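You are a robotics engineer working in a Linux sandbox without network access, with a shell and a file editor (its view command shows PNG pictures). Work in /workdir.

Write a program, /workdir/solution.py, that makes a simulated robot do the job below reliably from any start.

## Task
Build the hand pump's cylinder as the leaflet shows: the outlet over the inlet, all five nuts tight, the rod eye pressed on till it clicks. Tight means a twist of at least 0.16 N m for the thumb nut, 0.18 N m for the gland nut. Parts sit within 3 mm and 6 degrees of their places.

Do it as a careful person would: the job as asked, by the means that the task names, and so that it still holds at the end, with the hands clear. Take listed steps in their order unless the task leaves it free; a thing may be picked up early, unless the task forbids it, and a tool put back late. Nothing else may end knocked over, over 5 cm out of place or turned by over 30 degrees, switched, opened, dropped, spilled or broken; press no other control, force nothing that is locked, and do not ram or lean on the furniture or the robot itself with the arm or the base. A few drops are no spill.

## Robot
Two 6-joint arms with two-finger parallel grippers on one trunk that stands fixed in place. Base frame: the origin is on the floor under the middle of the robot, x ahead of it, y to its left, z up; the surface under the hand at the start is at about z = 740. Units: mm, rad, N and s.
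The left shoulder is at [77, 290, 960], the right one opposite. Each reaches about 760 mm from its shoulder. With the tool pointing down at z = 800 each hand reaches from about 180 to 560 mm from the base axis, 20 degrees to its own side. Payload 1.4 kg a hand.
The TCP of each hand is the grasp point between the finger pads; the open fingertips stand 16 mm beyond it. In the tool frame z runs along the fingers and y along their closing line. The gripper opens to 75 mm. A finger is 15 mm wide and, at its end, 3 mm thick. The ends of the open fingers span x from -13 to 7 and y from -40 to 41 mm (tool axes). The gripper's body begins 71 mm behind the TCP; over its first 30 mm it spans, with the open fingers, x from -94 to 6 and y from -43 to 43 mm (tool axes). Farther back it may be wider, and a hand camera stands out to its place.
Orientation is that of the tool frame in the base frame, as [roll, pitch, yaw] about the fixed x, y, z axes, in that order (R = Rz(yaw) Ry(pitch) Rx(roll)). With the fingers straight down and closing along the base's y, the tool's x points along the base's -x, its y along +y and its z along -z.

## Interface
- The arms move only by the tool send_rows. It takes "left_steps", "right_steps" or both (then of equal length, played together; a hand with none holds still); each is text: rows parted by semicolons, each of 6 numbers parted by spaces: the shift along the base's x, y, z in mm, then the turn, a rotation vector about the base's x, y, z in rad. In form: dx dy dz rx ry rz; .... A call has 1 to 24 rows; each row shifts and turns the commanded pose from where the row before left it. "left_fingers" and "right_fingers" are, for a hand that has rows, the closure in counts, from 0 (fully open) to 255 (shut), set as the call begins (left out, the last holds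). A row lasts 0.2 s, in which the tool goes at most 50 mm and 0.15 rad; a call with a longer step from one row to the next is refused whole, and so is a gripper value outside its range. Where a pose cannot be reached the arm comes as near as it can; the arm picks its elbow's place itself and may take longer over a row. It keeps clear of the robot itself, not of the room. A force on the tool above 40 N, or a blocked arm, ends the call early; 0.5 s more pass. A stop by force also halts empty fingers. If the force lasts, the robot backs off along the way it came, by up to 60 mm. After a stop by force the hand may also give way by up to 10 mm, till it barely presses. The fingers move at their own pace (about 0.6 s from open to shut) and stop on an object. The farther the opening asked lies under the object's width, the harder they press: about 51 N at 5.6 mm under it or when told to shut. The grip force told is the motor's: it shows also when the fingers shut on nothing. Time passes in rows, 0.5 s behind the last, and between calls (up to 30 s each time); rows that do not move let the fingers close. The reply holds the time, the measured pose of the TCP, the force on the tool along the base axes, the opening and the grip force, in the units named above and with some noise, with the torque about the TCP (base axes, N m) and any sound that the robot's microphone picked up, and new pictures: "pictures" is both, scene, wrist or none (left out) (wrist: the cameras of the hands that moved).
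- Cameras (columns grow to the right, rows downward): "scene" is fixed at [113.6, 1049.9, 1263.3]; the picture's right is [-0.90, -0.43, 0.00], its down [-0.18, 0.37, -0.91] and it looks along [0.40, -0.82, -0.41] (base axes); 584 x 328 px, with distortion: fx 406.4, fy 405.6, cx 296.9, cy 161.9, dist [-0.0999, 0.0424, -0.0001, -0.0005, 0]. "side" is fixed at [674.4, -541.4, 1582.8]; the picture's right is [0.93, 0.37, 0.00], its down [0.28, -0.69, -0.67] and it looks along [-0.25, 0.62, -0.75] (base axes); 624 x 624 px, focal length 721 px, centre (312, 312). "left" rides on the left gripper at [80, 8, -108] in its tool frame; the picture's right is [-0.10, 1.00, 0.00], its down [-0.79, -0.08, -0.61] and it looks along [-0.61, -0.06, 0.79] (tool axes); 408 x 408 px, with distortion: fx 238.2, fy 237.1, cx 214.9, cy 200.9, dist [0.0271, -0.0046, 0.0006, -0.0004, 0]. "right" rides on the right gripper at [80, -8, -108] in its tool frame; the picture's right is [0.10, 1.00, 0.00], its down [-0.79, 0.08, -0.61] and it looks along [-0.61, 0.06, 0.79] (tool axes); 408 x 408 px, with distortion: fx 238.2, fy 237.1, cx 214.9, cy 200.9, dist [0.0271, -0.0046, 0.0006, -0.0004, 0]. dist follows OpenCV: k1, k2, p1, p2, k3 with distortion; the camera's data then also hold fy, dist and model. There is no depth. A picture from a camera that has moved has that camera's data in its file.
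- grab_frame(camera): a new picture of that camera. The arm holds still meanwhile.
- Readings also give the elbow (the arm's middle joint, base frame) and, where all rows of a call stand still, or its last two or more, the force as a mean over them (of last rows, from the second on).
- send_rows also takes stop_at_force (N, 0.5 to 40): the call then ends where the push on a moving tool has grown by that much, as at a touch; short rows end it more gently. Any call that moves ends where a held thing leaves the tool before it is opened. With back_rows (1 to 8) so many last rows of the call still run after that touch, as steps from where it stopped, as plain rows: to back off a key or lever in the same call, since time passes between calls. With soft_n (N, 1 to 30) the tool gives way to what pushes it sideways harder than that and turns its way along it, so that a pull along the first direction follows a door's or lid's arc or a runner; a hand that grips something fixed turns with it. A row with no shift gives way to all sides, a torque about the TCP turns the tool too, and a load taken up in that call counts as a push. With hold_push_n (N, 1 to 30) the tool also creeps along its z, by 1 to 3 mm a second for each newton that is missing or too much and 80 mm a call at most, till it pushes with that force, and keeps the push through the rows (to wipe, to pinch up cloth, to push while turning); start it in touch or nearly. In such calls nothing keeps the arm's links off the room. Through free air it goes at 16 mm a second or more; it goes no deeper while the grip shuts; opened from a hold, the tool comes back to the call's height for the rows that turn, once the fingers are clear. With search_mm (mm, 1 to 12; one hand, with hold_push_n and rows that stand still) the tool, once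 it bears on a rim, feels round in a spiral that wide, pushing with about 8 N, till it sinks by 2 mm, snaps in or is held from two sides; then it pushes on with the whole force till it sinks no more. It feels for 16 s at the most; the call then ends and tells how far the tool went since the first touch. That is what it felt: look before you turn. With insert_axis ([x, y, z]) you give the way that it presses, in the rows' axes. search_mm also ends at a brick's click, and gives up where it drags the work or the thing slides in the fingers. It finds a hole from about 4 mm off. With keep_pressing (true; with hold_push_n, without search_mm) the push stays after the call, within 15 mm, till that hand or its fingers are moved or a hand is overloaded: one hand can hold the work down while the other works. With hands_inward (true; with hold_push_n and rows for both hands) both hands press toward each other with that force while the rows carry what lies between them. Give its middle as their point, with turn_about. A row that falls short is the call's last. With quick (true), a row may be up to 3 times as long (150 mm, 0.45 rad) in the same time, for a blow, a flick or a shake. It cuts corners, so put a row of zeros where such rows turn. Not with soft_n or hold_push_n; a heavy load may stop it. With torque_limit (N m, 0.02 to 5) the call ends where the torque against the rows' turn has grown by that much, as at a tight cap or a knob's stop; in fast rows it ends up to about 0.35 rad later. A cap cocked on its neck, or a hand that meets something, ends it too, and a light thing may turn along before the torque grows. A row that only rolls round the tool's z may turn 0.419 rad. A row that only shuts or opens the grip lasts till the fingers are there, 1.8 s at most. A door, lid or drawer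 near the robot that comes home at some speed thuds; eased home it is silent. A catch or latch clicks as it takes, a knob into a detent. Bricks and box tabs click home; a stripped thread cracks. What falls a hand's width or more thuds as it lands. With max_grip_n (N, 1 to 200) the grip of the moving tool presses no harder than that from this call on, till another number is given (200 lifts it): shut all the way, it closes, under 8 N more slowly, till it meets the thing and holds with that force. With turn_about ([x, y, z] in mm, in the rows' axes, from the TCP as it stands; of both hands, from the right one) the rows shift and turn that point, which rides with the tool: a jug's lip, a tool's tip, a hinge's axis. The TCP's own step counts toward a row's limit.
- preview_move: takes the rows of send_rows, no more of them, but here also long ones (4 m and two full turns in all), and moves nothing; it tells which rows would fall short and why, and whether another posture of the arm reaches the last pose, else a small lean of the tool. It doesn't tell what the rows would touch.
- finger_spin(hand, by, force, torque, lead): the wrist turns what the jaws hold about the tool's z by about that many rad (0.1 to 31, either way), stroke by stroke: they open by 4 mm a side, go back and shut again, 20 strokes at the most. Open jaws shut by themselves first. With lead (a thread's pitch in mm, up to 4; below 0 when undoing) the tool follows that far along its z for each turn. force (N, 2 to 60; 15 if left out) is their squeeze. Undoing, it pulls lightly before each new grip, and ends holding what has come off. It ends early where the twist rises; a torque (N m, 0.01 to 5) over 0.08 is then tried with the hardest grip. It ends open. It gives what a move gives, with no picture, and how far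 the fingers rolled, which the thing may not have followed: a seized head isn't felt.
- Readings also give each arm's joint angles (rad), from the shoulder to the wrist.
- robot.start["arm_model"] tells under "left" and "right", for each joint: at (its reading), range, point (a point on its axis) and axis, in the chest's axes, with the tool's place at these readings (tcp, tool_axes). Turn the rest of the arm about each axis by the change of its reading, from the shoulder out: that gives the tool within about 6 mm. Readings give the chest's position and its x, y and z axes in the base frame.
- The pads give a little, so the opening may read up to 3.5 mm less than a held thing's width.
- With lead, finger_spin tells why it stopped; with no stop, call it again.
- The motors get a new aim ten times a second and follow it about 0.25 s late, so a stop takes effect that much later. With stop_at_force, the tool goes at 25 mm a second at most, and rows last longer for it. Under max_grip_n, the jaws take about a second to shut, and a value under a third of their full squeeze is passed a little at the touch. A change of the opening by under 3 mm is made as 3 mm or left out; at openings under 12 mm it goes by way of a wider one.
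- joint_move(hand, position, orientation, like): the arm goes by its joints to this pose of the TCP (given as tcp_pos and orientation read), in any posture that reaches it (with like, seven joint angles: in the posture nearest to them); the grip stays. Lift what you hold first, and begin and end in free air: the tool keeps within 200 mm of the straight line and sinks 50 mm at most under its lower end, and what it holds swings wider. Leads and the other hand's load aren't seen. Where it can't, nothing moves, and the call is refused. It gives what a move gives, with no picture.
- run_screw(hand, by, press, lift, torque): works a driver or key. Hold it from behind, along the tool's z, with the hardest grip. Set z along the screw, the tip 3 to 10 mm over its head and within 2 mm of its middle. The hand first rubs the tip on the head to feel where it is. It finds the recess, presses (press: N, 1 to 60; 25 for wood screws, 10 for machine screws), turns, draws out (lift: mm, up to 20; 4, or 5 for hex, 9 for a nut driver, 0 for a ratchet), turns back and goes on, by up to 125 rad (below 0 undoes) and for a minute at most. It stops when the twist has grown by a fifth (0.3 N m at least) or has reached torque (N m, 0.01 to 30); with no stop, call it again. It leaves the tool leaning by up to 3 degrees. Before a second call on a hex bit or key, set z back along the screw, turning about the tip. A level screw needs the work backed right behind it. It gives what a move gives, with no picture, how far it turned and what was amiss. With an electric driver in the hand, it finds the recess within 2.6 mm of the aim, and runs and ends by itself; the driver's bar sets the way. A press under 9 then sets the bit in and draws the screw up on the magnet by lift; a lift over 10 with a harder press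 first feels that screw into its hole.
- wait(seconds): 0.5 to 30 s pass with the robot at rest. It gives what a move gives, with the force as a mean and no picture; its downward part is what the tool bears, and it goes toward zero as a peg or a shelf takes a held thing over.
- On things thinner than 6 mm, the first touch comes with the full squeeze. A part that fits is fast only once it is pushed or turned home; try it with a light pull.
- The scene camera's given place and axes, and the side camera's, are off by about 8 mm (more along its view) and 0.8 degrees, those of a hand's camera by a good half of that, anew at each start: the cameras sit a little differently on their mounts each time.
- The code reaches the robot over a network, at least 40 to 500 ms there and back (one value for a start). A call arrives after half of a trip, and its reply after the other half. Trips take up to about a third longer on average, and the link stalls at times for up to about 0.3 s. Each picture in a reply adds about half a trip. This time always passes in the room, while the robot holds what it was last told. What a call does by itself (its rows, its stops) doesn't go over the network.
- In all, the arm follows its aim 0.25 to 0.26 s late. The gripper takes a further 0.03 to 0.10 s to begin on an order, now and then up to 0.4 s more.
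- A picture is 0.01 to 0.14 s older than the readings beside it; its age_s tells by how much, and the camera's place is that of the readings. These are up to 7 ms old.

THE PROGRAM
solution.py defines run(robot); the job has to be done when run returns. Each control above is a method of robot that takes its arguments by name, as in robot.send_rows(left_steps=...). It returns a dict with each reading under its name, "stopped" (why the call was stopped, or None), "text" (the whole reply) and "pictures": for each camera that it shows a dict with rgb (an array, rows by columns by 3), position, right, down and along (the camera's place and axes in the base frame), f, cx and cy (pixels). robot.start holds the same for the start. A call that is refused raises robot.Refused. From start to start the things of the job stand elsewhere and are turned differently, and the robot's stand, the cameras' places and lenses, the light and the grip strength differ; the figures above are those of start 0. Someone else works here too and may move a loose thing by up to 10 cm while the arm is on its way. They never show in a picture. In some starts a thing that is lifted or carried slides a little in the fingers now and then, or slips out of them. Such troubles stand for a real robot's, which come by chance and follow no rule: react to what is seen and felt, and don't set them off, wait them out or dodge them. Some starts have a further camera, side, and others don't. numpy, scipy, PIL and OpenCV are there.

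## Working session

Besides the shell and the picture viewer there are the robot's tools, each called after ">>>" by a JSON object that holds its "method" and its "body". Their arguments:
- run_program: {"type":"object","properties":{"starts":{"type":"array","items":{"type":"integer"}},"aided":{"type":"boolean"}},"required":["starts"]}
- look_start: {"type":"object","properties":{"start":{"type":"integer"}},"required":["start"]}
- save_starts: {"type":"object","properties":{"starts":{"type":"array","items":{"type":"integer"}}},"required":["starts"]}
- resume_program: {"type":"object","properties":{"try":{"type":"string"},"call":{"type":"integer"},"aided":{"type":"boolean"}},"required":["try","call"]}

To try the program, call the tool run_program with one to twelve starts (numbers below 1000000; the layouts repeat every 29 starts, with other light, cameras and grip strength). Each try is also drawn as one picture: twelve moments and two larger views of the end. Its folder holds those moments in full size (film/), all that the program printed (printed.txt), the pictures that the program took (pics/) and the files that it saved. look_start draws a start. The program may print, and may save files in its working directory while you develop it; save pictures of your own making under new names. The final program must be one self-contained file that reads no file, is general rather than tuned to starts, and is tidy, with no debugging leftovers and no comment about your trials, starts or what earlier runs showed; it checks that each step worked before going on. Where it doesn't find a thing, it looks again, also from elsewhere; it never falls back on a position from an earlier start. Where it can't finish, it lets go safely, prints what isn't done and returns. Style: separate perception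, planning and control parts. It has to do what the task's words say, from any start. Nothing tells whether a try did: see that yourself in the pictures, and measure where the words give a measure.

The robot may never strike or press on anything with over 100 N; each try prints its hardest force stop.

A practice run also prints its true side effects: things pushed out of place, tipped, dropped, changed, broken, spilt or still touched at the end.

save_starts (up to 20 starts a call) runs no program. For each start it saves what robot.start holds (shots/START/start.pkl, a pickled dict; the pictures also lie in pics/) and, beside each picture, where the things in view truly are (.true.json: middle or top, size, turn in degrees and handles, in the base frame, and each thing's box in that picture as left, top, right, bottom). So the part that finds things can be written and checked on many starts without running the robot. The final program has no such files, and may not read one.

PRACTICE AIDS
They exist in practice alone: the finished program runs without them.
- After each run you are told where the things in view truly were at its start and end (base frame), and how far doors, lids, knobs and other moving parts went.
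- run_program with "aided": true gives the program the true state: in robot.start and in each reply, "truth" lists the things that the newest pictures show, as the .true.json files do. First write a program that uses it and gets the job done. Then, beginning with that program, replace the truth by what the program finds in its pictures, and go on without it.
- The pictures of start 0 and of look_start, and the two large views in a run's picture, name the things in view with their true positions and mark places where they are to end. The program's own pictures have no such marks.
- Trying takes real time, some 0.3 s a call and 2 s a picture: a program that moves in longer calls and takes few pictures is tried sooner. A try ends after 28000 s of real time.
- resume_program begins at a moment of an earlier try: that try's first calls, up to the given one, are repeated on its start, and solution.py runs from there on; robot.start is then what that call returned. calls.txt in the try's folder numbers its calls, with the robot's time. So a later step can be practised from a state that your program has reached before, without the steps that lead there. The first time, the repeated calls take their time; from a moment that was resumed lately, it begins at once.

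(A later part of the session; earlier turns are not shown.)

```bash
cd /workdir; cat src/h_task.py
```

```text
# ======================================================================================
# Control: fitting a part and turning a nut
# ======================================================================================


class Fitting:
    """Brings the part that the main hand holds over the pump down into its place."""

    def __init__(self, hands, thing, goal):
        self.hands, self.world, self.arm, self.thing = hands, hands.world, hands.arms[MAIN], thing
        self.foot, self.seat = self.world.the("foot"), SEATS[thing.kind]
        self.place = goal  # in the foot's frame
        self.hold, self.done = thing.local, False

    def pose_at(self, z):
        """The part's pose in the foot's frame; one that goes on the piston's rod first aims at that rod's end."""
        point = origin(self.place)
        if self.seat.above > PISTON_TOP and z > self.seat.entry - 4:
            point = apply(self.world.the("piston").local, 2 * MIDDLE["piston"])
        return pose(point * [1, 1, 0] + z * EZ, axes(self.place))

    def tool(self, z):
        return self.foot.local @ self.pose_at(z) @ inverse(self.thing.local)

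    def height(self):
        return (inverse(self.foot.local) @ self.world.pose_of(self.thing))[2, 3]

    def offset(self):
        """How far the part is beside its way down."""
        return origin(self.world.pose_of(self.thing)) - origin(self.foot.local @ self.pose_at(self.height()))

    def in_line(self):
        return norm(self.offset()) < 5 and tilt_of(self.world.pose_of(self.thing)) < 0.2

    def is_on(self):
        return self.height() < self.seat.entry - (7 if self.thing.kind in SNUG else 2) and self.in_line()

    def check_hold(self):
        if not self.hands.holds(self.arm, self.thing.kind):
            raise Mishap(f"the {self.thing.kind} left the fingers over the pump")

    def touching(self, motion, *arguments, **options):
        """Makes a motion in which the part may bear on the pump, and looks at where both then are."""
        world = self.world
        world.loosen(self.thing, 0.15, 0.005, 0.005)
        world.loosen(self.foot, [0.1, 0.1, 0], 0, 0.001)
        stopped = motion(*arguments, look=True, **options)
        T = inverse(self.foot.local) @ self.world.pose_of(self.thing)  #DBG
        log("    ", motion.__name__, origin(T), np.degrees(T[:2, 2]).round(1), self.arm.reply[MAIN + "_force"], self.arm.width, stopped or "")
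        self.check_hold()
        if stopped:
            raise Mishap(f"the {self.thing.kind} was stopped on its way in: {stopped}")

    def wander(self, radius):
        """Slides the part round in a spiral on what it rests on, turning it to and fro if it is not round."""
        rows, bulk = np.arange(23.0), 2 if self.thing.kind in KEYED else 1
        reach = bulk * radius * np.minimum(rows / 4, (22 - rows) / 18)
        ways = about(EZ, self.hands.planner.random.uniform(0, 7) + rows) @ EX
        motions = reach[:, None] * np.c_[ways, np.outer(np.sin(0.7 * rows), EZ) * (bulk - 1) / 150]
        path = self.arm.reachable(nudged(self.tool(self.height() - 1.5), motions))
        self.touching(self.arm.drive, path, free=False, force=1.5 * bulk)

    def sight_rod(self):
        """Finds the end of the piston's rod, which is free to lean, before the held part hides it."""
        piston = self.world.the("piston")
        self.world.place(piston, pose(SEATS["piston"].rest * EZ), [0.3, 0.3, 0.6], 0.007, 0, self.foot)
        self.arm.line(self.tool(PISTON_TOP + 28), 8.0, look=True, free=False)
        self.world.place(piston, piston.local, 0.03, 0.0006, 0, self.foot)
        log("    rod", apply(piston.local, 2 * MIDDLE["piston"]))

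    def aim(self, z, aside):
        """Brings the part to a height, ready to go on down; gives the shift of the commands that this needs."""
        arm, bias = self.arm, aside
        for attempt in range(9):
            if norm(self.thing.local[:3, 2] - self.hold[:3, 2]) > 0.35:
                raise Mishap(f"the {self.thing.kind} has turned in the fingers")
            arm.line(self.tool(z + 10), 7.0, free=False)
            arm.poise(shifted(self.tool(z + 10), bias), shifted(self.tool(z - 2), bias))
            arm.line(shifted(self.tool(z), bias), 5.0, look=True)
            self.check_hold()
            miss = self.offset() - aside
            log("    miss", miss, self.height() - z)
            if norm(miss) < 0.75 + 0.15 * attempt:
                break
            bias = bias - np.clip(miss + min(self.height() - z, 0) * EZ, -2.5, 2.5) / (1.5 + attempt / 2)
        return bias * [1, 1, 0]

    def enter(self, entry, sink=2.0):
        """Aims the part just above a rod's end or an opening, then tries and feels round; gives whether it went on.

        Later tries are made nearer to the camera and farther from it, for it judges that direction least well.
        """
        arm, kind = self.arm, self.thing.kind
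        for tries, shift in enumerate((0, 0, 1.3, -1.3, 2.4, -2.4)):
            if kind in ("disc", "head"):
                self.sight_rod()
            bias = self.aim(entry + (7 if kind == "barrel" else 3), shift * unit(arm.tool()[:3, 0] * [1, 1, 0]))
            self.touching(arm.line, shifted(self.tool(entry - 3.5), bias), 3.0, free=False)
            if self.height() > entry - 2:
                force = 4 if kind in SNUG else min(self.seat.push, 4 + 3 * tries, 13)
                self.touching(arm.press, [self.tool(entry - 3)] * 6, -force * EZ, 1.0)
            for radius in (1.8, 2.5 + 0.2 * tries):
                if self.height() > entry - 2:
                    self.wander(radius)
                hopeful = kind == "barrel" or (kind in SNUG and self.height() < entry - 0.7 + 0.3 * tries)
                if hopeful and self.push(entry - 10, 3) and self.is_on():
                    return True
            if kind == "barrel" and self.height() > entry + 2.5:  # it stands on the seal
                return False
            miss = norm(self.offset())
            if kind not in SNUG and miss < 9 and self.height() < entry - (sink if miss < 2.3 else 2):
                return True
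        return False

    def push(self, goal, margin=2.5):
        """Pushes the part down to a height or a snap, harder while it stays behind; gives whether it got there."""
        arm, kind, seat, bias = self.arm, self.thing.kind, self.seat, np.zeros(3)
        force, step, stalls, arm.heard = 0.0, 8.0, 0, ""
        for _ in range(30):
            z = self.height()
            if kind == "eye" and any(sound in arm.heard for sound in ("snap", "click")):
                return True
            unguided = kind in SNUG and z > seat.entry - 3
            if z < goal + 0.8 or stalls > 1 or (kind in SNUG and z > seat.entry - 7 and not self.in_line()):
                break
            to, most = max(z - step, goal - 1), seat.push * (0.8 if unguided else 1)
            poses = [shifted(self.tool(level), bias) for level in np.r_[np.linspace(z, to, 5), to]]
            self.touching(arm.press, poses, -force * EZ, 1.0)
            gone, drift = z - self.height(), (origin(arm.tool()) - origin(self.tool(z))) * [1, 1, 0]
            log("       force", force)
            if unguided:
                bias = bias - unit(drift) * max(0.8 * norm(drift) - 1, 0)
            stalls += gone < 0.5 and force >= most * (0.45 if z < goal + margin else 1)
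            force = np.clip(force + np.clip(0.5 * (self.height() - to) + 3 * (gone < 1), -5, 6), 0, most)
            step = np.clip(2 * gone, 2, 20)
        return self.height() < goal + margin

    def feel_rod_end(self):
        """The height that is read when a nut lies on its rod's end, off the middle."""
        aside = 4 * self.arm.tool()[:3, 1]
        self.arm.line(shifted(self.tool(ROD_TOP + 10), aside), 6.0, free=False)
        self.touching(self.arm.line, shifted(self.tool(ROD_TOP - 3), aside), 3.0, free=False)
        first = self.height()
        self.touching(self.arm.press, [shifted(self.tool(first - 1), aside)] * 6, -2 * EZ, 1.0)
        return min(self.height() + 0.2, (first + self.height()) / 2)

    def lever_seal(self, low_side):
        """Lowers the barrel's rim into the loop of the hanging seal, and pushes the seal's high side off the boss."""
        arm, planner, spins = self.arm, self.hands.planner, np.radians(np.arange(-90, 91, 15))
        places = pose(origin(self.place), about(EZ, spins) @ axes(self.place))
        q = planner.joints(MAIN, shifted(self.foot.local @ places @ inverse(self.thing.local), 16 * low_side + 17 * EZ))
        able = np.flatnonzero(joint_room(q) > 0.1)
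        if len(able):
            room = np.minimum(planner.clearance(MAIN, q[able], arm.width), 5) - abs(spins[able])
            self.place = places[able[room.argmax()]]
            log("    lever", low_side, room.max())
        arm.line(shifted(self.tool(80), 16 * low_side), 10.0)
        self.hands.descend(arm, lambda: shifted(self.tool(60), 16 * low_side), 16, [1.3, 1.3, 3.5], 4, True)
        self.touching(arm.line, shifted(self.tool(BOSS_TOP + 1.5), 16 * low_side), 3.0, free=False)
        self.touching(arm.line, shifted(self.tool(BOSS_TOP + 1.5), -3 * low_side), 1.2, free=False)
        arm.rise(20, 8.0, free=False)

    def start_barrel(self):
        """Gets the barrel on the boss, once the seal is seen to lie round that."""
        seal, place, steep = self.world.the("barrel seal"), self.place, 0.35
        for _ in range(12):
            self.arm.line(self.tool(80), 10.0, look=True, free=False)
            self.world.choose(self.arm.view, seal, SEAL_POSES, 1.0, 0.05)
            if tilt_of(seal.local) > steep:
                self.lever_seal(unit(self.world.pose_of(seal)[:3, 2] * [1, 1, 0]))
                steep += 0.13
            elif self.place is not place:
                self.place = place
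            elif self.enter(BOSS_TOP):
                return True
            else:
                steep = 0.3
        return False

    def start(self):
        """Gets the part on its rod or into its opening; gives whether it is."""
        if self.thing.kind == "thumb nut":
            return self.enter(self.feel_rod_end(), 0.9)
        return self.start_barrel() if self.thing.kind == "barrel" else self.enter(self.seat.entry)

    def insert(self):
        seat, kind, arm = self.seat, self.thing.kind, self.arm
        if kind in DROPPED:
            z = self.place[2, 3]
            arm.line(self.tool(z + 16), 8.0, look=True, free=False)
            self.hands.descend(arm, lambda: self.tool(z), 16, [0.35, 0.35, 2.4] if z > 80 else [2, 2, 4], 16, True)
            return self.check_hold()
        if kind == "gland seal":
            arm.set_grip(0, 35)
        if not (self.is_on() or self.start()):
            raise Mishap(f"the {kind} does not go on")
        self.thing.guided = kind == "piston"
        if kind in ("gland seal", "buffer"):
            arm.set_grip(0, 35)
            self.push(seat.release)
            if self.height() > seat.release + 8:  # the next part can take it that far
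                raise Mishap(f"the {kind} does not go down")
        elif kind == "eye":
            if not self.push(seat.release - 12) and self.height() > seat.release + 1:
                raise Mishap("the eye does not click home")
        elif kind != "thumb nut":
            for radius in np.arange(2.0, 3.5, 0.2):
                if self.push(seat.release, 14 if kind == "piston" else 2.5):
                    return
                self.wander(radius)
            raise Mishap(f"the {kind} does not go down")

    def release(self):
        """Lets go, and draws the hand up clear of the pump."""
        arm, thing, z = self.arm, self.thing, self.height()
        falls = self.done and (self.seat.rest < self.seat.release or thing.kind == "piston")
        if thing.kind not in DROPPED:
            arm.line(arm.tool(), free=False)
        arm.set_grip(release_opening(thing.kind))
        if thing.kind == "ball":
            self.place = pose()
        self.world.place(thing, self.pose_at(self.seat.rest if falls else z), [0.4, 0.4, 1.5], 0.006, 0.02, self.foot)
        if thing.kind == "barrel seal":
            self.world.loosen(thing, [1, 1, 4], 0.2)
        if thing.kind in DRIVES and self.done:
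            driven, height = DRIVES[thing.kind]
            self.world.place(self.world.the(driven), pose(height * EZ), 0.5, 0.006, 0, self.foot)
        if thing.kind == "head":
            piston = self.world.the("piston")
            self.world.place(piston, pose(piston.local[2, 3] * EZ), [0.3, 0.3, 1], 0.002, 0, self.foot)
        tips = apply(arm.tool(), 16 * EZ)[2] - TABLE
        arm.rise(max(self.seat.above + 12 * (thing.kind in DROPPED), z + 2 * MIDDLE[thing.kind][2] + 14) - tips, 8.0, look=True, free=False)
        if not self.done:
            heights = np.arange(z + 3, min(z, self.seat.rest) - 3, -3)
            self.world.choose(arm.view, thing, [self.pose_at(height) for height in heights], 1.0, 0.006)
        fit = arm.fits.get(thing)  #DBG
        log("  released", fit and (fit.quality.round(2), fit.surprise.round(1), fit.count), origin(thing.local))

    def retake(self):
        """Grips a part again that was left half way down."""
        thing, T = self.thing, self.world.pose_of(self.thing)
        self.world.place(thing, T, 1.0, 0.006, 0.01)
        rise = max(self.seat.above - self.height(), HOVER + 10)
        self.hands.grip(thing, Grasp(MAIN, T, self.hold, release_opening(thing.kind) + 4, rise))

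    def run(self):
        """A part that is on is never pulled off again, for it would take the others with it."""
        kind = self.thing.kind
        try:
            self.insert()
            self.done = True
        except Mishap as mishap:
            if not self.is_on() and (kind not in DROPPED or self.hands.holds(self.arm, kind)):
                self.arm.rise(max(5.0, self.seat.above - self.height()), 8.0, free=False)
                raise
            print(f"{mishap}.")
            self.done = kind in DROPPED + ("disc", "thumb nut")
        self.release()


class Spanner:
    """Turns a nut that sits on its thread with the main hand's fingers, stroke by stroke."""

    def __init__(self, hands, nut):
        self.hands, self.world, self.arm, self.nut = hands, hands.world, hands.arms[MAIN], nut
        self.grip, self.opening = GRIPS[nut.kind], GRIPS[nut.kind].width + 9
        yaws, best = heading(MAIN, self.world.middle_of(nut)) + np.radians(np.arange(-130, 131, 5.0)), (0,)
        for self.pitch in np.radians([0, 10, 20]):
            q = hands.planner.joints(MAIN, self.tool(yaws))
            able = joint_room(q) > 0.04
            able[able] = hands.planner.clearance(MAIN, q[able], self.opening, [nut]) > 3
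            stretch = yaws[largest_patch(able)]
            if len(stretch) > best[0] + 3:
                best = len(stretch), self.pitch, stretch[-1], stretch[0]
        if best[0] < 8:
            raise Mishap(f"no room to turn the {nut.kind}")
        _, self.pitch, self.first, self.last = best
        log("  spanner", self.pitch, self.first - self.last)

    def tool(self, yaw, rise=0.0):
        point = apply(self.world.pose_of(self.nut), self.grip.point) + np.asarray(rise)[..., None] * EZ
        return pose(point, tool_axes(yaw, self.pitch)) @ pose([0.5, 0, self.grip.depth - 17])

    def yaw(self):
        closing = self.arm.tool()[:3, 1]
        middle = (self.first + self.last) / 2
        return middle + wrap(np.arctan2(closing[1], closing[0]) - np.pi / 2 - middle)

    def swing(self, to, step, opening, lead=0.0, force=0.0, **options):
        """Sets the fingers, then rolls the hand round the nut; it sinks by the lead for each turn."""
        arm, start = self.arm, self.yaw()
        turned = (to - start) * np.r_[np.linspace(0, 1, 2 + int(abs(to - start) / step))[1:], 1]
        commands = arm.led(arm.reachable(self.tool(start + turned, lead * turned / (2 * np.pi))))[0]
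        commands -= force * jacobian(MAIN, commands[-1])[2] / 1000 / STIFFNESS
        return arm.send(np.vstack([arm.command(), commands]), opening, quick=step > 0.14, **options)

    def __enter__(self):
        self.hands.travel(MAIN, self.tool(self.first, 45), opening=self.opening, look=True)
        self.hands.descend(self.arm, lambda: self.tool(self.first), 25, [0.9, 0.9, 1.6])
        return self

    def __exit__(self, *error):
        self.arm.set_grip(self.opening)
        self.world.loosen(self.world.the("foot"), [0.5, 0.5, 0], 0, 0.02)
        self.arm.rise(45, 8.0, look=True, free=False)

    def stroke(self, angle, step, squeeze, force, twist):
        """Grips the nut and turns it, then goes back open; gives how far it turned if the twist stopped it."""
        arm, world, start = self.arm, self.world, self.yaw()
        world.loosen(self.nut, [0.05, 0.05, 0.6], 0.003)
        world.loosen(world.the("head"), 0.03, 0.002)
        world.loosen(world.the("foot"), [0.1, 0.1, 0], 0, 0.005)
        arm.set_grip(0, squeeze)
        if not self.hands.holds(arm, self.nut.kind):
            raise Mishap(f"the {self.nut.kind} is not between the fingers")
        foot = world.the("foot").local  #DBG
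        stopped = self.swing(max(self.last, start - angle), step, None, 1.0, force, torque_limit=twist)
        turned = start - self.yaw()
        slipped = arm.reply[MAIN + "_wrist_torque"][2] > twist + 0.11
        torque = arm.reply[MAIN + "_wrist_torque"], arm.reply[MAIN + "_force"], arm.width  #DBG
        arm.set_grip(self.opening)
        if stopped:
            arm.hold_here()
            world.loosen(world.the("foot"), [1, 1, 0], 0, 0.03)
        self.swing(self.first, 0.4, None, look=True)
        log("    stroke", self.nut.local[2, 3], turned, *torque, (stopped or "")[-30:], motion_between(foot, world.the("foot").local)[[0, 1, 5]], np.degrees(world.the("head").local[:2, 2]))
        return turned if "torque" in (stopped or "") else 0.0 if slipped else None

    def run_down(self, goal):
        """Spins the nut down to a height with a light grip, bearing on it until its thread has caught."""
        start = self.nut.local[2, 3]
        for count in range(30):
            height = self.nut.local[2, 3]
            if height < goal + 0.3:
                return
            force = 0 if count > 1 and height < start - 1.5 else 2.5 + count / 3
            if self.stroke(np.inf, 0.4, 14, force, 0.14) is not None and self.nut.local[2, 3] < goal + 2:
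                return
        raise Mishap(f"the {self.nut.kind} does not run down")

    def tighten(self, twist):
        """Turns the nut on by less than a turn; gives whether it soon withstood the twist."""
        turned = self.stroke(2.3, 0.11, 35, 8.0, twist)
        if turned is None:
            self.stroke(2.3, 0.11, 35, 8.0, twist)
        return turned is not None and turned < 0.9


# ======================================================================================
# The task
# ======================================================================================

TWIST = {"thumb nut": 0.16, "gland nut": 0.18}  # N m
SPARE_TWIST = 0.07
NUT_SEATS = {"thumb nut": HEAD_PLATE, "gland nut": 27.0}  # over the head's underside
CROSSWISE = (0, 2, 1, 3)


class Builder(Hands):
    """Follows the leaflet, step by step; a step that goes wrong is tried again after a fresh look."""

    def __init__(self, robot):
        super().__init__(robot)
        self.fitted, self.fitting, self.site_limit = {}, None, 3.0

    def empty_hands(self):
        for hand, arm in self.arms.items():
            for thing in self.world.held_by(hand):
                self.check_hold(arm, thing)
                self.put(thing, self.planner.refuges(thing, hand))
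                thing.misses = 2  # it may not be lying as was thought

    def tidy(self):
        """Puts down what is still held, and finds again what is no longer where it was."""
        world = self.world
        self.empty_hands()
        if not world.every("board"):
            self.survey()
        if any(foot.misses > 1 for foot in world.every("foot")):
            self.find_foot()
        for thing in world.loose():
            if thing.misses > 1:
                log("  gone", thing.kind)
                self.last_seen = world.middle_of(thing)
                world.remove(thing)
        if self.last_seen is not None:
            near, self.last_seen = self.last_seen, None
            self.search(near)
        elif self.missing_large():
            self.search()
        if self.missing_large():
            raise Mishap(f"the {self.missing_large()[0]} was not found")

    def attempt(self, step, *arguments):
        for _ in range(9):
            try:
                self.tidy()
                self.place_foot()
                return step(*arguments)
            except Mishap as mishap:
                print(f"{mishap}.")
        raise Mishap("a step failed too often")

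    def place_foot(self):
        """Draws the foot to where the main hand reaches over it, after clearing its way."""
        planner, foot, arm = self.planner, self.world.the("foot"), self.arms[MAIN]
        for _ in range(12):
            if planner.site_cost(origin(foot.local)) <= self.site_limit:
                return
            in_the_way = planner.choose_site()
            log("site", planner.site, [thing.kind for thing in in_the_way])
            if in_the_way:
                self.move(in_the_way[0])
            elif planner.site is None:
                self.site_limit = planner.site_cost(origin(foot.local)) + 8
            else:
                grasp = planner.towing_grasp()
                self.close_on(foot, grasp)
                start, way = arm.tool(), (planner.site - origin(foot.local)) * [1, 1, 0]
                arm.rise(3, 3.0, free=False, force=-3.0)
                aim = way + 3 * EZ
                for _ in range(3):
                    arm.line(shifted(start, aim), 7.0, free=False, force=-3.0)
                    short = (origin(start) + way - origin(arm.tool())) * [1, 1, 0]
                    log("  tow", motion_between(shifted(start, way), arm.tool()), arm.reply[MAIN + "_force"], arm.width)
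                    if norm(short) < 6 or not self.holds(arm, "foot"):
                        break
                    aim = aim + short * min(1, 25 / norm(short))
                arm.press([shifted(start, way - short)] * 7, np.zeros(3), 1.0)
                foot.local = shifted(foot.local, (origin(arm.tool()) - origin(start)) * [1, 1, 0])
                self.world.loosen(foot, [8, 8, 0], 0, 0.2)
                self.site_limit, planner.site = planner.site_cost(planner.site) + 8, None
                arm.set_grip(grasp.opening)
                arm.rise(grasp.rise + 15, 8.0, free=False)
                self.find_foot()

    def fetch(self, kind, place):
        """Gets a part of this kind into the main hand, held so that it can go to its place."""
        world = self.world
        for _ in range(8):
            if not any(thing.kind == kind for thing in world.loose()):
                self.search()
            things = [thing for thing in world.loose() if thing.kind == kind]
            if not things:
                raise Mishap(f"no {kind} was found")
            thing = min(things, key=lambda thing: reach_of(MAIN, origin(thing.local)) + 200 * tilt_of(thing.local))
            if self.move(thing, self.planner.seat_goals(kind, place)):
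                return thing
        raise Mishap(f"the {kind} could not be brought to the pump")

    def sits(self, thing):
        """Whether the hand's camera shows a part in its place, at once or from other sides."""
        arm, eyes, point = self.arms[MAIN], [], self.world.middle_of(thing)
        while not arm.sees(thing) and len(eyes) < 3:
            eyes.append(origin(self.world.camera_of(arm.view)))
            self.view_from(*self.planner.viewpoint(point, eyes, [MAIN], self.lowest()))
            fit = arm.fits.get(thing)  #DBG
            log("  sits", fit and (fit.quality.round(2), fit.surprise.round(1), fit.count), origin(thing.local))
        return arm.sees(thing)

    def bring(self, kind, place):
        """Brings a part of this kind over its place; gives its fitting."""
        thing = self.fetch(kind, place)
        if kind == "ball":
            thing.local = pose(apply(thing.local, MIDDLE[kind]) + MIDDLE[kind], FINGERS_DOWN)
        into_foot = inverse(self.world.the("foot").local)
        return Fitting(self, thing, into_foot @ self.carry(thing, self.planner.seat_goals(kind, place)).pose)

    def install(self, kind, number=None):
        """Fits a part, or goes on with one that an earlier attempt left in the pump."""
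        if not (self.fitting and self.fitting.thing in self.world.held_by(self.world.the("foot"))):
            self.fitting = self.bring(kind, np.zeros(3) if number is None else ROD_PLACES[number])
            self.fitting.run()
        elif not self.fitting.done:
            self.fitting.retake()
            self.fitting.run()
        if not self.sits(self.fitting.thing):
            self.lose(self.fitting.thing, "is not in its place")
        if not self.fitting.done:
            raise Mishap(f"the {kind} is not yet home")
        self.fitted[kind, number], self.fitting = self.fitting.thing, None

    def run_down(self, kind, number=None):
        """Leaves a nut a little short of its seat, so that it does not pull the head askew."""
        with Spanner(self, self.fitted[kind, number]) as spanner:
            spanner.run_down(self.world.the("head").local[2, 3] + NUT_SEATS[kind] + 1.6)

    def tighten(self, kind, numbers=(None,)):
        """Goes round the nuts, turning each a little, until all in a row are found tight."""
        tight = 0
        for number in 10 * numbers:
            with Spanner(self, self.fitted[kind, number]) as spanner:
                tight = tight + 1 if spanner.tighten(TWIST[kind] + SPARE_TWIST) else 0
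            if tight == max(len(numbers), 2):
                return
        raise Mishap(f"a {kind} does not get tight")

    def steps(self):
        """The leaflet's steps: what each does, the method that does it, and its arguments."""
        steps = [("fit", self.install, (kind,)) for kind in ("ball", "barrel seal", "barrel", "piston", "disc", "head")]
        for number in CROSSWISE:
            steps += [("fit", self.install, ("thumb nut", number)), ("run down", self.run_down, ("thumb nut", number))]
        steps += [("tighten", self.tighten, ("thumb nut", CROSSWISE)), ("fit", self.install, ("gland seal",)),
                  ("fit", self.install, ("gland nut",)), ("run down", self.run_down, ("gland nut",)),
                  ("tighten", self.tighten, ("gland nut",))]
        return steps + [("fit", self.install, (kind,)) for kind in ("buffer", "eye")]

    def withdraw(self):
        """Leaves the hands empty and clear of the work."""
        for action, arguments in [(self.empty_hands, ())] + [(self.park, (hand,)) for hand in SIDE]:
            try:
                action(*arguments)
            except Mishap as mishap:
                print(f"{mishap}.")


def run(robot):
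    builder = Builder(robot)
    steps = builder.steps()
    try:
        while steps:
            builder.attempt(steps[0][1], *steps[0][2])
            steps.pop(0)
    except (Mishap, robot.Refused) as problem:
        print(f"Stopped: {problem}.")
    builder.withdraw()
    print("Not done: " + ", ".join(f"{verb} {arguments[0]}" for verb, _, arguments in steps) if steps else "The cylinder is built.")
```

```bash
cd /workdir; cat src/g_hands.py; cat exp/lib.py
```

```text
# ======================================================================================
# Control: looking round, taking and putting down
# ======================================================================================

# The tour of looks over the table, for the left arm: heading, reach, height, pitch, roll and lean.
TOUR = np.array([(-0.95, 290, 975, -0.25, 0, 0), (-0.95, 330, 985, 0.3, 0, 0), (-0.95, 440, 970, 0.3, -0.2, 0),
                 (-0.65, 450, 970, 0.3, 0, 0), (-0.3, 430, 970, 0.3, 0.3, 0), (-0.55, 300, 970, -0.05, -1, 0.15),
                 (-0.35, 320, 985, 0.3, 0, 0), (-0.3, 260, 970, -0.3, 0.2, -0.25), (0, 270, 975, -0.05, 1, 0),
                 (0.25, 260, 985, 0.25, 0, 0), (0.6, 235, 985, 0.1, 0.3, 0)])
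OVER_ALL, OVER_SMALL = TABLE + 205, TABLE + 62  # heights of the tool that clear parts not yet found


class Lookout:
    """Moves the arms about, one at a time, to find the parts."""

    def __init__(self, robot):
        self.world = World(MOUNTS)
        self.planner, self.finder = Planner(self.world), Finder(self.world)
        adrift = set()
        self.arms = {hand: Arm(robot, self.world, hand, adrift) for hand in SIDE}
        self.world.anchor()
        self.parked, self.last_seen, self.strictness = set(), None, 1.0

    def go(self, hand, q, **options):
        arm, lowest = self.arms[hand], self.lowest() if self.world.missing() else TABLE
        corners = self.planner.route(hand, arm.joints(), q, {round(arm.width), round(options.get("opening", arm.width))}, lowest)
        self.parked.discard(hand)
        stopped = arm.drive(paced(hand, corners, 38.0), **options)
        if stopped:
            raise Mishap(f"the {hand} arm was stopped on its way: {stopped}")

    def missing_large(self):
        return [kind for kind in LARGE if kind in self.world.missing()]

    def lowest(self):
        return OVER_ALL if self.missing_large() else OVER_SMALL

    def park(self, hand):
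        if hand not in self.parked:
            self.go(hand, self.planner.joints(hand, PARK[hand]))
            self.parked.add(hand)

    def travel(self, hand, T, **options):
        self.park(OTHER[hand])
        arm, q = self.arms[hand], self.planner.joints(hand, T)
        self.go(hand, q if joint_room(q) > 0.01 else arm.model.nearest_joints(T, np.where(np.isnan(q), arm.joints(), q)),
                **options)

    def view_from(self, hand, q):
        self.park(OTHER[hand])
        self.go(hand, q, opening=75, look=True)
        return self.arms[hand].view

    def tour(self, scatter=0.0):
        views = []
        for hand, side in SIDE.items():
            stops = TOUR + scatter * self.planner.random.normal(0, [0.15, 25, 10, 0.15, 0.4, 0.15], TOUR.shape)
            for yaw, reach, z, pitch, roll, lean in stops * [side, 1, 1, 1, side, side]:
                ahead = about(EZ, yaw) @ EX
                T = pose(arm_base(hand) * [1, 1, 0] + reach * ahead + z * EZ, about(ahead, lean) @ tool_axes(yaw, pitch, roll))
                q = np.clip(self.planner.joints(hand, T), JOINT_LOW + 0.04, JOINT_HIGH - 0.04)
                if joint_room(q) > 0 and self.planner.clearance(hand, q, 75)[0] > 20:
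                    views.append(self.view_from(hand, q))
        return views

    def views_of(self, point, count, earlier=(), hands=tuple(SIDE), lowest=None, **wishes):
        """So many views of a point from different sides; earlier ones that show it from near by count."""
        world = self.world
        views = [view for view in earlier if world.shows(view, point) and norm(origin(world.camera_of(view)) - point) < 250]
        while len(views) < count:
            eyes = [origin(world.camera_of(view)) for view in views]
            views.append(self.view_from(*self.planner.viewpoint(point, eyes, hands, lowest or self.lowest(), **wishes)))
        return views

    def survey(self):
        """Finds the board, the table's outline, the leaflet and the parts."""
        views = [arm.view for arm in self.arms.values()]
        for scatter in (0.0, 0.5, 0.5):
            if not self.world.every("board"):
                views = views[-12:] + self.tour(scatter)
                self.finder.balance(views)
                self.finder.find_board(views)
        if not self.world.every("board"):
            raise Mishap("the parts board was not found")
        self.finder.map_table(views)
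        self.identify(views)
        if self.world.missing():
            self.search()

    def identify(self, views, near=None):
        """Enters the missing parts that the views show, after a closer look at each."""
        for kind in self.missing_large():
            if not self.confirm(views, self.finder.guess_large(views, kind, near)) and kind in RESTS:
                any(self.confirm_fallen(guess) for guess in self.finder.guess_fallen(views, kind, near, 320)[:3])
        if not self.missing_large():
            self.identify_small(views)

    def close_views(self, guess, least):
        """Two near views of a large part's guessed place, if the guess scores enough and there is room to look."""
        with contextlib.suppress(Mishap):
            if guess.score > least:
                return self.views_of(apply(guess.pose, MIDDLE[guess.kind]), 2, distance=260, slope=0.8)
        return []

    def confirm(self, views, guess):
        close = self.close_views(guess, 0.1 if guess.kind == "barrel" else 0.18)
        return bool(close) and self.finder.bears_out(close, self.finder.enter(views, guess), 0.0, 1)

    def confirm_fallen(self, guess):
        least = 0.07 if guess.kind == "barrel" else 0.18
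        close = self.close_views(guess, least)
        return any(better.score > least + 0.01 and self.finder.bears_out(close, self.finder.enter(close, better), 0.24, 2)
                   for better in self.finder.guess_fallen(close, guess.kind, apply(guess.pose, MIDDLE[guess.kind]), 60)[:1])

    def identify_small(self, views):
        world, finder = self.world, self.finder
        places, close = list(finder.spots(views)), []
        while places and world.missing():
            last = origin(world.camera_of(close[-1])) if close else arm_base(MAIN)
            place = places.pop(int(np.argmin(norm(np.array(places[:len(world.missing())]) - last))))
            if finder.explained(place):
                continue
            with contextlib.suppress(Mishap):
                pair = self.views_of(place, 2, close)
                close = [view for view in close[-5:] if view not in pair] + pair
                guess = finder.guess_small(pair, place)
                log("  spot", place, [(g.kind, round(g.score, 2), g.pose is not None and int(np.degrees(tilt_of(g.pose)))) for g in finder.dbg[:3]])
                if guess.score > {"ball": 0.36, "gland nut": 0.48}.get(guess.kind, 0.39) * self.strictness:
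                    self.admit(pair, guess)

    def admit(self, views, guess):
        """Enters a small part, if need be in the stead of a less sure one of its kind."""
        world = self.world
        rivals = [thing for thing in world.loose() if thing.kind == guess.kind]
        if any(norm(world.middle_of(thing) - apply(guess.pose, MIDDLE[guess.kind])) < 12 for thing in world.things):
            return
        if guess.kind not in world.missing() and rivals and min(thing.score for thing in rivals) < guess.score - 0.1:
            world.remove(min(rivals, key=lambda thing: thing.score))
        if guess.kind in world.missing():
            self.finder.enter(views, guess)

    def search(self, near=None):
        """Looks for the missing parts: round the place where one was last, then all over the table."""
        if near is not None:
            point = near * [1, 1, 0] + (TABLE + 10) * EZ
            self.identify(self.views_of(point, 3, distance=280), point)
        if self.world.missing():
            self.identify(self.tour(1.0))
        if self.world.missing():
            self.strictness = max(self.strictness - 0.1, 0.7)

    def find_foot(self):
        """Finds the foot anew after it has moved."""
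        foot = self.world.the("foot")
        for count in (2, 4):
            views = self.views_of(origin(foot.local) + 50 * EZ, count, lowest=OVER_ALL, distance=300, slope=0.7)
            guess = self.finder.guess_large(views, "foot", near=origin(foot.local))
            log("  foot", guess.score, motion_between(foot.local, guess.pose))
            if guess.score > 0.25:
                self.world.place(foot, guess.pose, [2, 2, 0.3], 0.002, 0.05)
                if any(is_good(fit, "foot") for fit in self.finder.review(views, [foot])):
                    return
        raise Mishap("the foot is not where it was")


class Hands(Lookout):
    """Takes parts, carries them and puts them down, with either arm."""

    def lose(self, thing, why):
        """Gives up what was known of a part's place."""
        self.last_seen = self.world.middle_of(thing)
        if thing.kind == "foot":
            thing.misses = 2
        else:
            self.world.remove(thing)
        raise Mishap(f"the {thing.kind} {why}")

    def descend(self, arm, goal, start, tolerance, attempts=3, look=False, pause=None):
        """Comes down to goal() from so far above, and again from there until it is near enough; gives whether it is.

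        The tolerance is along the pads, across them and in height, and it widens with the attempts.
        The hand goes on from the height pause only if it is well on its way there.
        """
        bias, height = np.zeros(3), start
        for attempt in range(attempts):
            if height < start:
                arm.rise(start - height)
            stopped = arm.poise(shifted(goal(), bias + start * EZ), shifted(goal(), bias))
            for height in (pause, 0) if pause else (0,):
                stopped = stopped or arm.line(shifted(goal(), bias + height * EZ), 6.0, look=look)
                if stopped:
                    raise Mishap(f"the {arm.hand} arm was stopped on its way down: {stopped}")
                miss, across = origin(arm.tool()) - origin(goal()) - height * EZ, unit(arm.tool()[:3, 1] * [1, 1, 0])
                allowed = tolerance + np.minimum(tolerance, 1.5) * attempt / attempts
                near = abs(np.array([np.cross(across, EZ), across, EZ]) @ miss) < allowed
                if not near[1]:
                    break
            log("    miss", miss, height)
            if near.all():
                return True
            bias = np.clip(bias - miss * (0.7 if norm(miss) > 6 else 1 / (attempt + 2.5)), [-12, -12, -6], 12)
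        return False

    def close_on(self, thing, grasp):
        """Comes down over a part, after seeing that it is there, and shuts the fingers on it."""
        arm, world, grip = self.arms[grasp.hand], self.world, GRIPS[thing.kind]

        def goal():
            return thing.local @ inverse(grasp.hold)

        thing.local = grasp.start
        world.loosen(thing, [1.5, 1.5, 0])
        self.travel(grasp.hand, shifted(goal(), grasp.rise * EZ), opening=grasp.opening, look=True)
        fit = arm.fits.get(thing)
        log("  hover", thing.kind, fit and (fit.quality.round(2), fit.surprise.round(1), fit.count))
        if thing.kind != "lump" and not arm.sees(thing):
            self.lose(thing, "is not where it was")
        if thing.kind in NUTS and world.reverse(arm.view, thing):
            raise Mishap(f"the {thing.kind} lies the other way round")
        over = apply(thing.local, thing.surface)[:, 2].max() + 4 - apply(goal(), 16 * EZ)[2]
        spare, stretched = (grasp.opening - grip.width) / 2, arm.joints()[2] < 1.1
        pause = over if over < 24 and thing.kind not in SEALS and (spare < 9 or stretched) else None
        tolerance = [1.6, 1.8, 2.0] if thing.kind in SEALS else [1.8, min(spare - 2, 2.5), 2.4]
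        if not self.descend(arm, goal, max(22, (pause or 0) + 14), tolerance, 10, stretched, pause):
            arm.rise(grasp.rise)
            self.lose(thing, "cannot be reached as it seemed")
        if thing.kind in SEALS and thing.local[2, 3] < world.floor_under(origin(thing.local)) + 3:
            arm.press([shifted(goal(), -0.8 * EZ)] * 5, -1.5 * EZ, 1.0)
        arm.set_grip(0, grip.squeeze)
        log("  width", arm.width)
        if not self.holds(arm, thing.kind, 0.0):
            arm.set_grip(max(grasp.opening, arm.width + 6))
            arm.rise(grasp.rise)
            self.lose(thing, "was not gripped")

    @staticmethod
    def holds(arm, kind, squash=0.2):
        width = GRIPS[kind].width
        return 8 < arm.width < 40 if kind == "lump" else max((1 - squash) * width - 4, 0.7) < arm.width < width + 3

    def grip(self, thing, grasp):
        arm, world = self.arms[grasp.hand], self.world
        self.close_on(thing, grasp)
        hold = inverse(arm.tool()) @ thing.local
        hold = pose(origin(hold), turn_between(hold[:3, 2], unit(hold[:3, 2] * [1, 0, 1])) @ axes(hold))
        hold[1, 3] = grasp.hold[1, 3]  # the pads square and centre it
        world.place(thing, hold, [0.8, 0.4, 0.7], [0.012, 0.012 + 0.05 * (tilt_of(thing.local) > 0.1)], 0.012, grasp.hand)

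    def take(self, thing, grasp):
        arm = self.arms[grasp.hand]
        self.grip(thing, grasp)
        hold = thing.local  #DBG
        arm.rise(HOVER, 8.0, look=True, free=False)
        fit = arm.fits.get(thing)
        log("  held", fit and (fit.quality.round(2), fit.surprise.round(1), fit.count), motion_between(hold, thing.local), arm.width)
        self.check_hold(arm, thing)

    def check_hold(self, arm, thing):
        if not self.holds(arm, thing.kind):
            self.lose(thing, "slipped out of the fingers")

    def carry(self, thing, goals):
        """Brings a held part over the best of the goals; gives that goal."""
        arm = self.arms[thing.carrier]
        goal = self.planner.placing(arm.hand, thing, goals)
        self.travel(arm.hand, shifted(goal.pose, goal.rise * EZ) @ inverse(thing.local), look=True)
        self.check_hold(arm, thing)
        return goal

    def put(self, thing, goals):
        """Sets a held part down on the table, and sees that it stays there."""
        arm, world = self.arms[thing.carrier], self.world
        goal = self.carry(thing, goals)
        arm.line(shifted(goal.pose, 2 * EZ) @ inverse(thing.local), 6.0, free=False)
        arm.press([shifted(goal.pose, z * EZ) @ inverse(thing.local) for z in (1, 0.5, 0, 0, 0, 0)], -1.0 * EZ, 1.0)
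        self.check_hold(arm, thing)
        if world.middle_of(thing)[2] > apply(goal.pose, MIDDLE[thing.kind])[2] + 6:
            world.pegs.append(apply(goal.pose, thing.surface))
            arm.rise(goal.rise, 8.0, free=False)
            raise Mishap(f"something is under the {thing.kind}")
        rest = np.radians(min(RESTS.get(thing.kind, (0,)), key=lambda tilt: abs(np.radians(tilt) - tilt_of(goal.pose))))
        settling = about(unit(np.cross(EZ, goal.pose[:3, 2])), rest - tilt_of(goal.pose))
        landed = world.resting(thing.kind, settling @ axes(goal.pose), world.middle_of(thing))
        log("  put", motion_between(goal.pose, world.pose_of(thing)))
        arm.set_grip(max(arm.width, GRIPS[thing.kind].width) + 10)
        world.place(thing, landed, [1.5, 1.5, 0.2], 0.002, 0.05)
        arm.rise(goal.rise, 8.0, look=True, free=False)
        if thing.kind == "lump" or not arm.sees(thing):
            self.lose(thing, "is to be looked for where it was put")

    def move(self, thing, goals=(), nested=False):
        """Takes a part that can go to the goals at once, and says so; else brings it a move nearer to that."""
        try:
            grasp, stopover = self.planner.next_move(thing, goals)
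        except Mishap:
            if nested:
                raise
            return self.work_free(thing)
        log("move", thing.kind, grasp.hand, np.array(self.planner.dbg), "from", origin(thing.local), int(np.degrees(tilt_of(thing.local))), "to", stopover and origin(stopover.pose))
        self.take(thing, grasp)
        if stopover:
            self.put(thing, [stopover])
        return stopover is None

    def rake(self, thing):
        grasp, way = self.planner.raking(thing)
        arm = self.arms[grasp.hand]

        def goal(rise=7.0):
            return shifted(thing.local @ inverse(grasp.hold), rise * EZ)

        self.travel(arm.hand, goal(grasp.rise), opening=grasp.opening, look=True)
        self.descend(arm, goal, 16, [2, 3, 3], 5, True)
        arm.line(goal(0.0), 3.0, free=False, force=2.0)
        arm.line(shifted(goal(0.0), way), 4.0, free=False, force=2.0)
        arm.rise(HOVER, 8.0, free=False)
        self.lose(thing, "is to be looked for where it was drawn")

    def work_free(self, thing):
        """For a part with no square grasp: moves a neighbour away, draws the part nearer, or takes it anyhow."""
        world, planner, middle = self.world, self.planner, self.world.middle_of(thing)
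        for other in sorted(world.loose(), key=lambda other: norm(world.middle_of(other) - middle))[1:5]:
            if np.isfinite(planner.taking_cost(thing, [other])) and np.isfinite(planner.taking_cost(other)):
                return self.move(other, nested=True)
        if thing.kind not in LARGE and least_reach(middle) > 675:
            return self.rake(thing)
        if thing.kind not in LARGE and thing.kind not in SEALS:
            lump = world.add("lump", pose(), 1.0, 0.0)
            for lift in (0, 3, 6):
                lump.local = pose(middle * [1, 1, 0] + (world.floor_under(middle) + lift) * EZ)
                if np.isfinite(planner.taking_cost(lump, [thing])):
                    world.remove(thing)
                    return self.move(lump, nested=True)
            world.remove(lump)
        self.lose(thing, "cannot be reached")
import sys,pickle,glob,time,json,os
for _f in sorted(glob.glob('/workdir/src/*.py')): exec(compile(open(_f).read(),_f,'exec'))
from PIL import Image
np.set_printoptions(precision=2,suppress=True,linewidth=170)
NAME={'valve ball':'ball','barrel seal':'barrel seal','clear barrel':'barrel','pump piston':'piston','valve disc':'disc','cylinder head':'head','gland seal':'gland seal','rubber buffer':'buffer','thumb nut':'thumb nut','gland nut':'gland nut','rod eye':'eye','cylinder foot':'foot','parts board':'board'}
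def true_things(truth):
    out=[]
    for t in truth:
        k=NAME.get(t['name'])
        if not k: continue
        T=pose([*t['centre'][:2],t['foot_top_z'][0]],about(EZ,np.radians(t['yaw'])))
        if k=='board': T[2,3]=740
        if k in('foot','head'): T=T@pose([-12.5,0,0])
        if not any(o[0]==k and norm(origin(o[1])-origin(T))<.1 for o in out): out.append((k,T,t))
    return out
def shot_truth(s): return true_things([t for f in glob.glob(f'/workdir/shots/{s}/pics/*.true.json') for t in json.load(open(f))['things']])
def sheet(ims,cols,name='/workdir/v/a.png'):
    h=max(i.shape[0] for i in ims);w=max(i.shape[1] for i in ims);W=np.zeros((h*((len(ims)+cols-1)//cols),w*cols,3),np.uint8)
    for i,im in enumerate(ims): W[(i//cols)*h:(i//cols)*h+im.shape[0],(i%cols)*w:(i%cols)*w+im.shape[1]]=im
    Image.fromarray(W).save(name)
def overlay(W,v,k=2,gamma=.7,fingers=True):
    im=cv2.resize((255*(v.rgb/255.)**gamma).astype(np.uint8),None,fx=k,fy=k,interpolation=cv2.INTER_CUBIC);cam=W.camera_of(v)
    for t in W.things+[v.hand]*fingers:
        o=W.outline(v,t.shapes if t!=v.hand else [FingerPair(v.reading.width)],W.pose_of(t),t)
        for u in v.pixels(cam,o.points): cv2.circle(im,tuple((((u+.5)*k-.5)*16).astype(int)),10,(0,255,0),-1,cv2.LINE_AA,4)
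    return im
def read_pose(o,h): return pose(o[h+'_tcp_pos'],Rotation.from_euler('xyz',o[h+'_orientation']).as_matrix())
```

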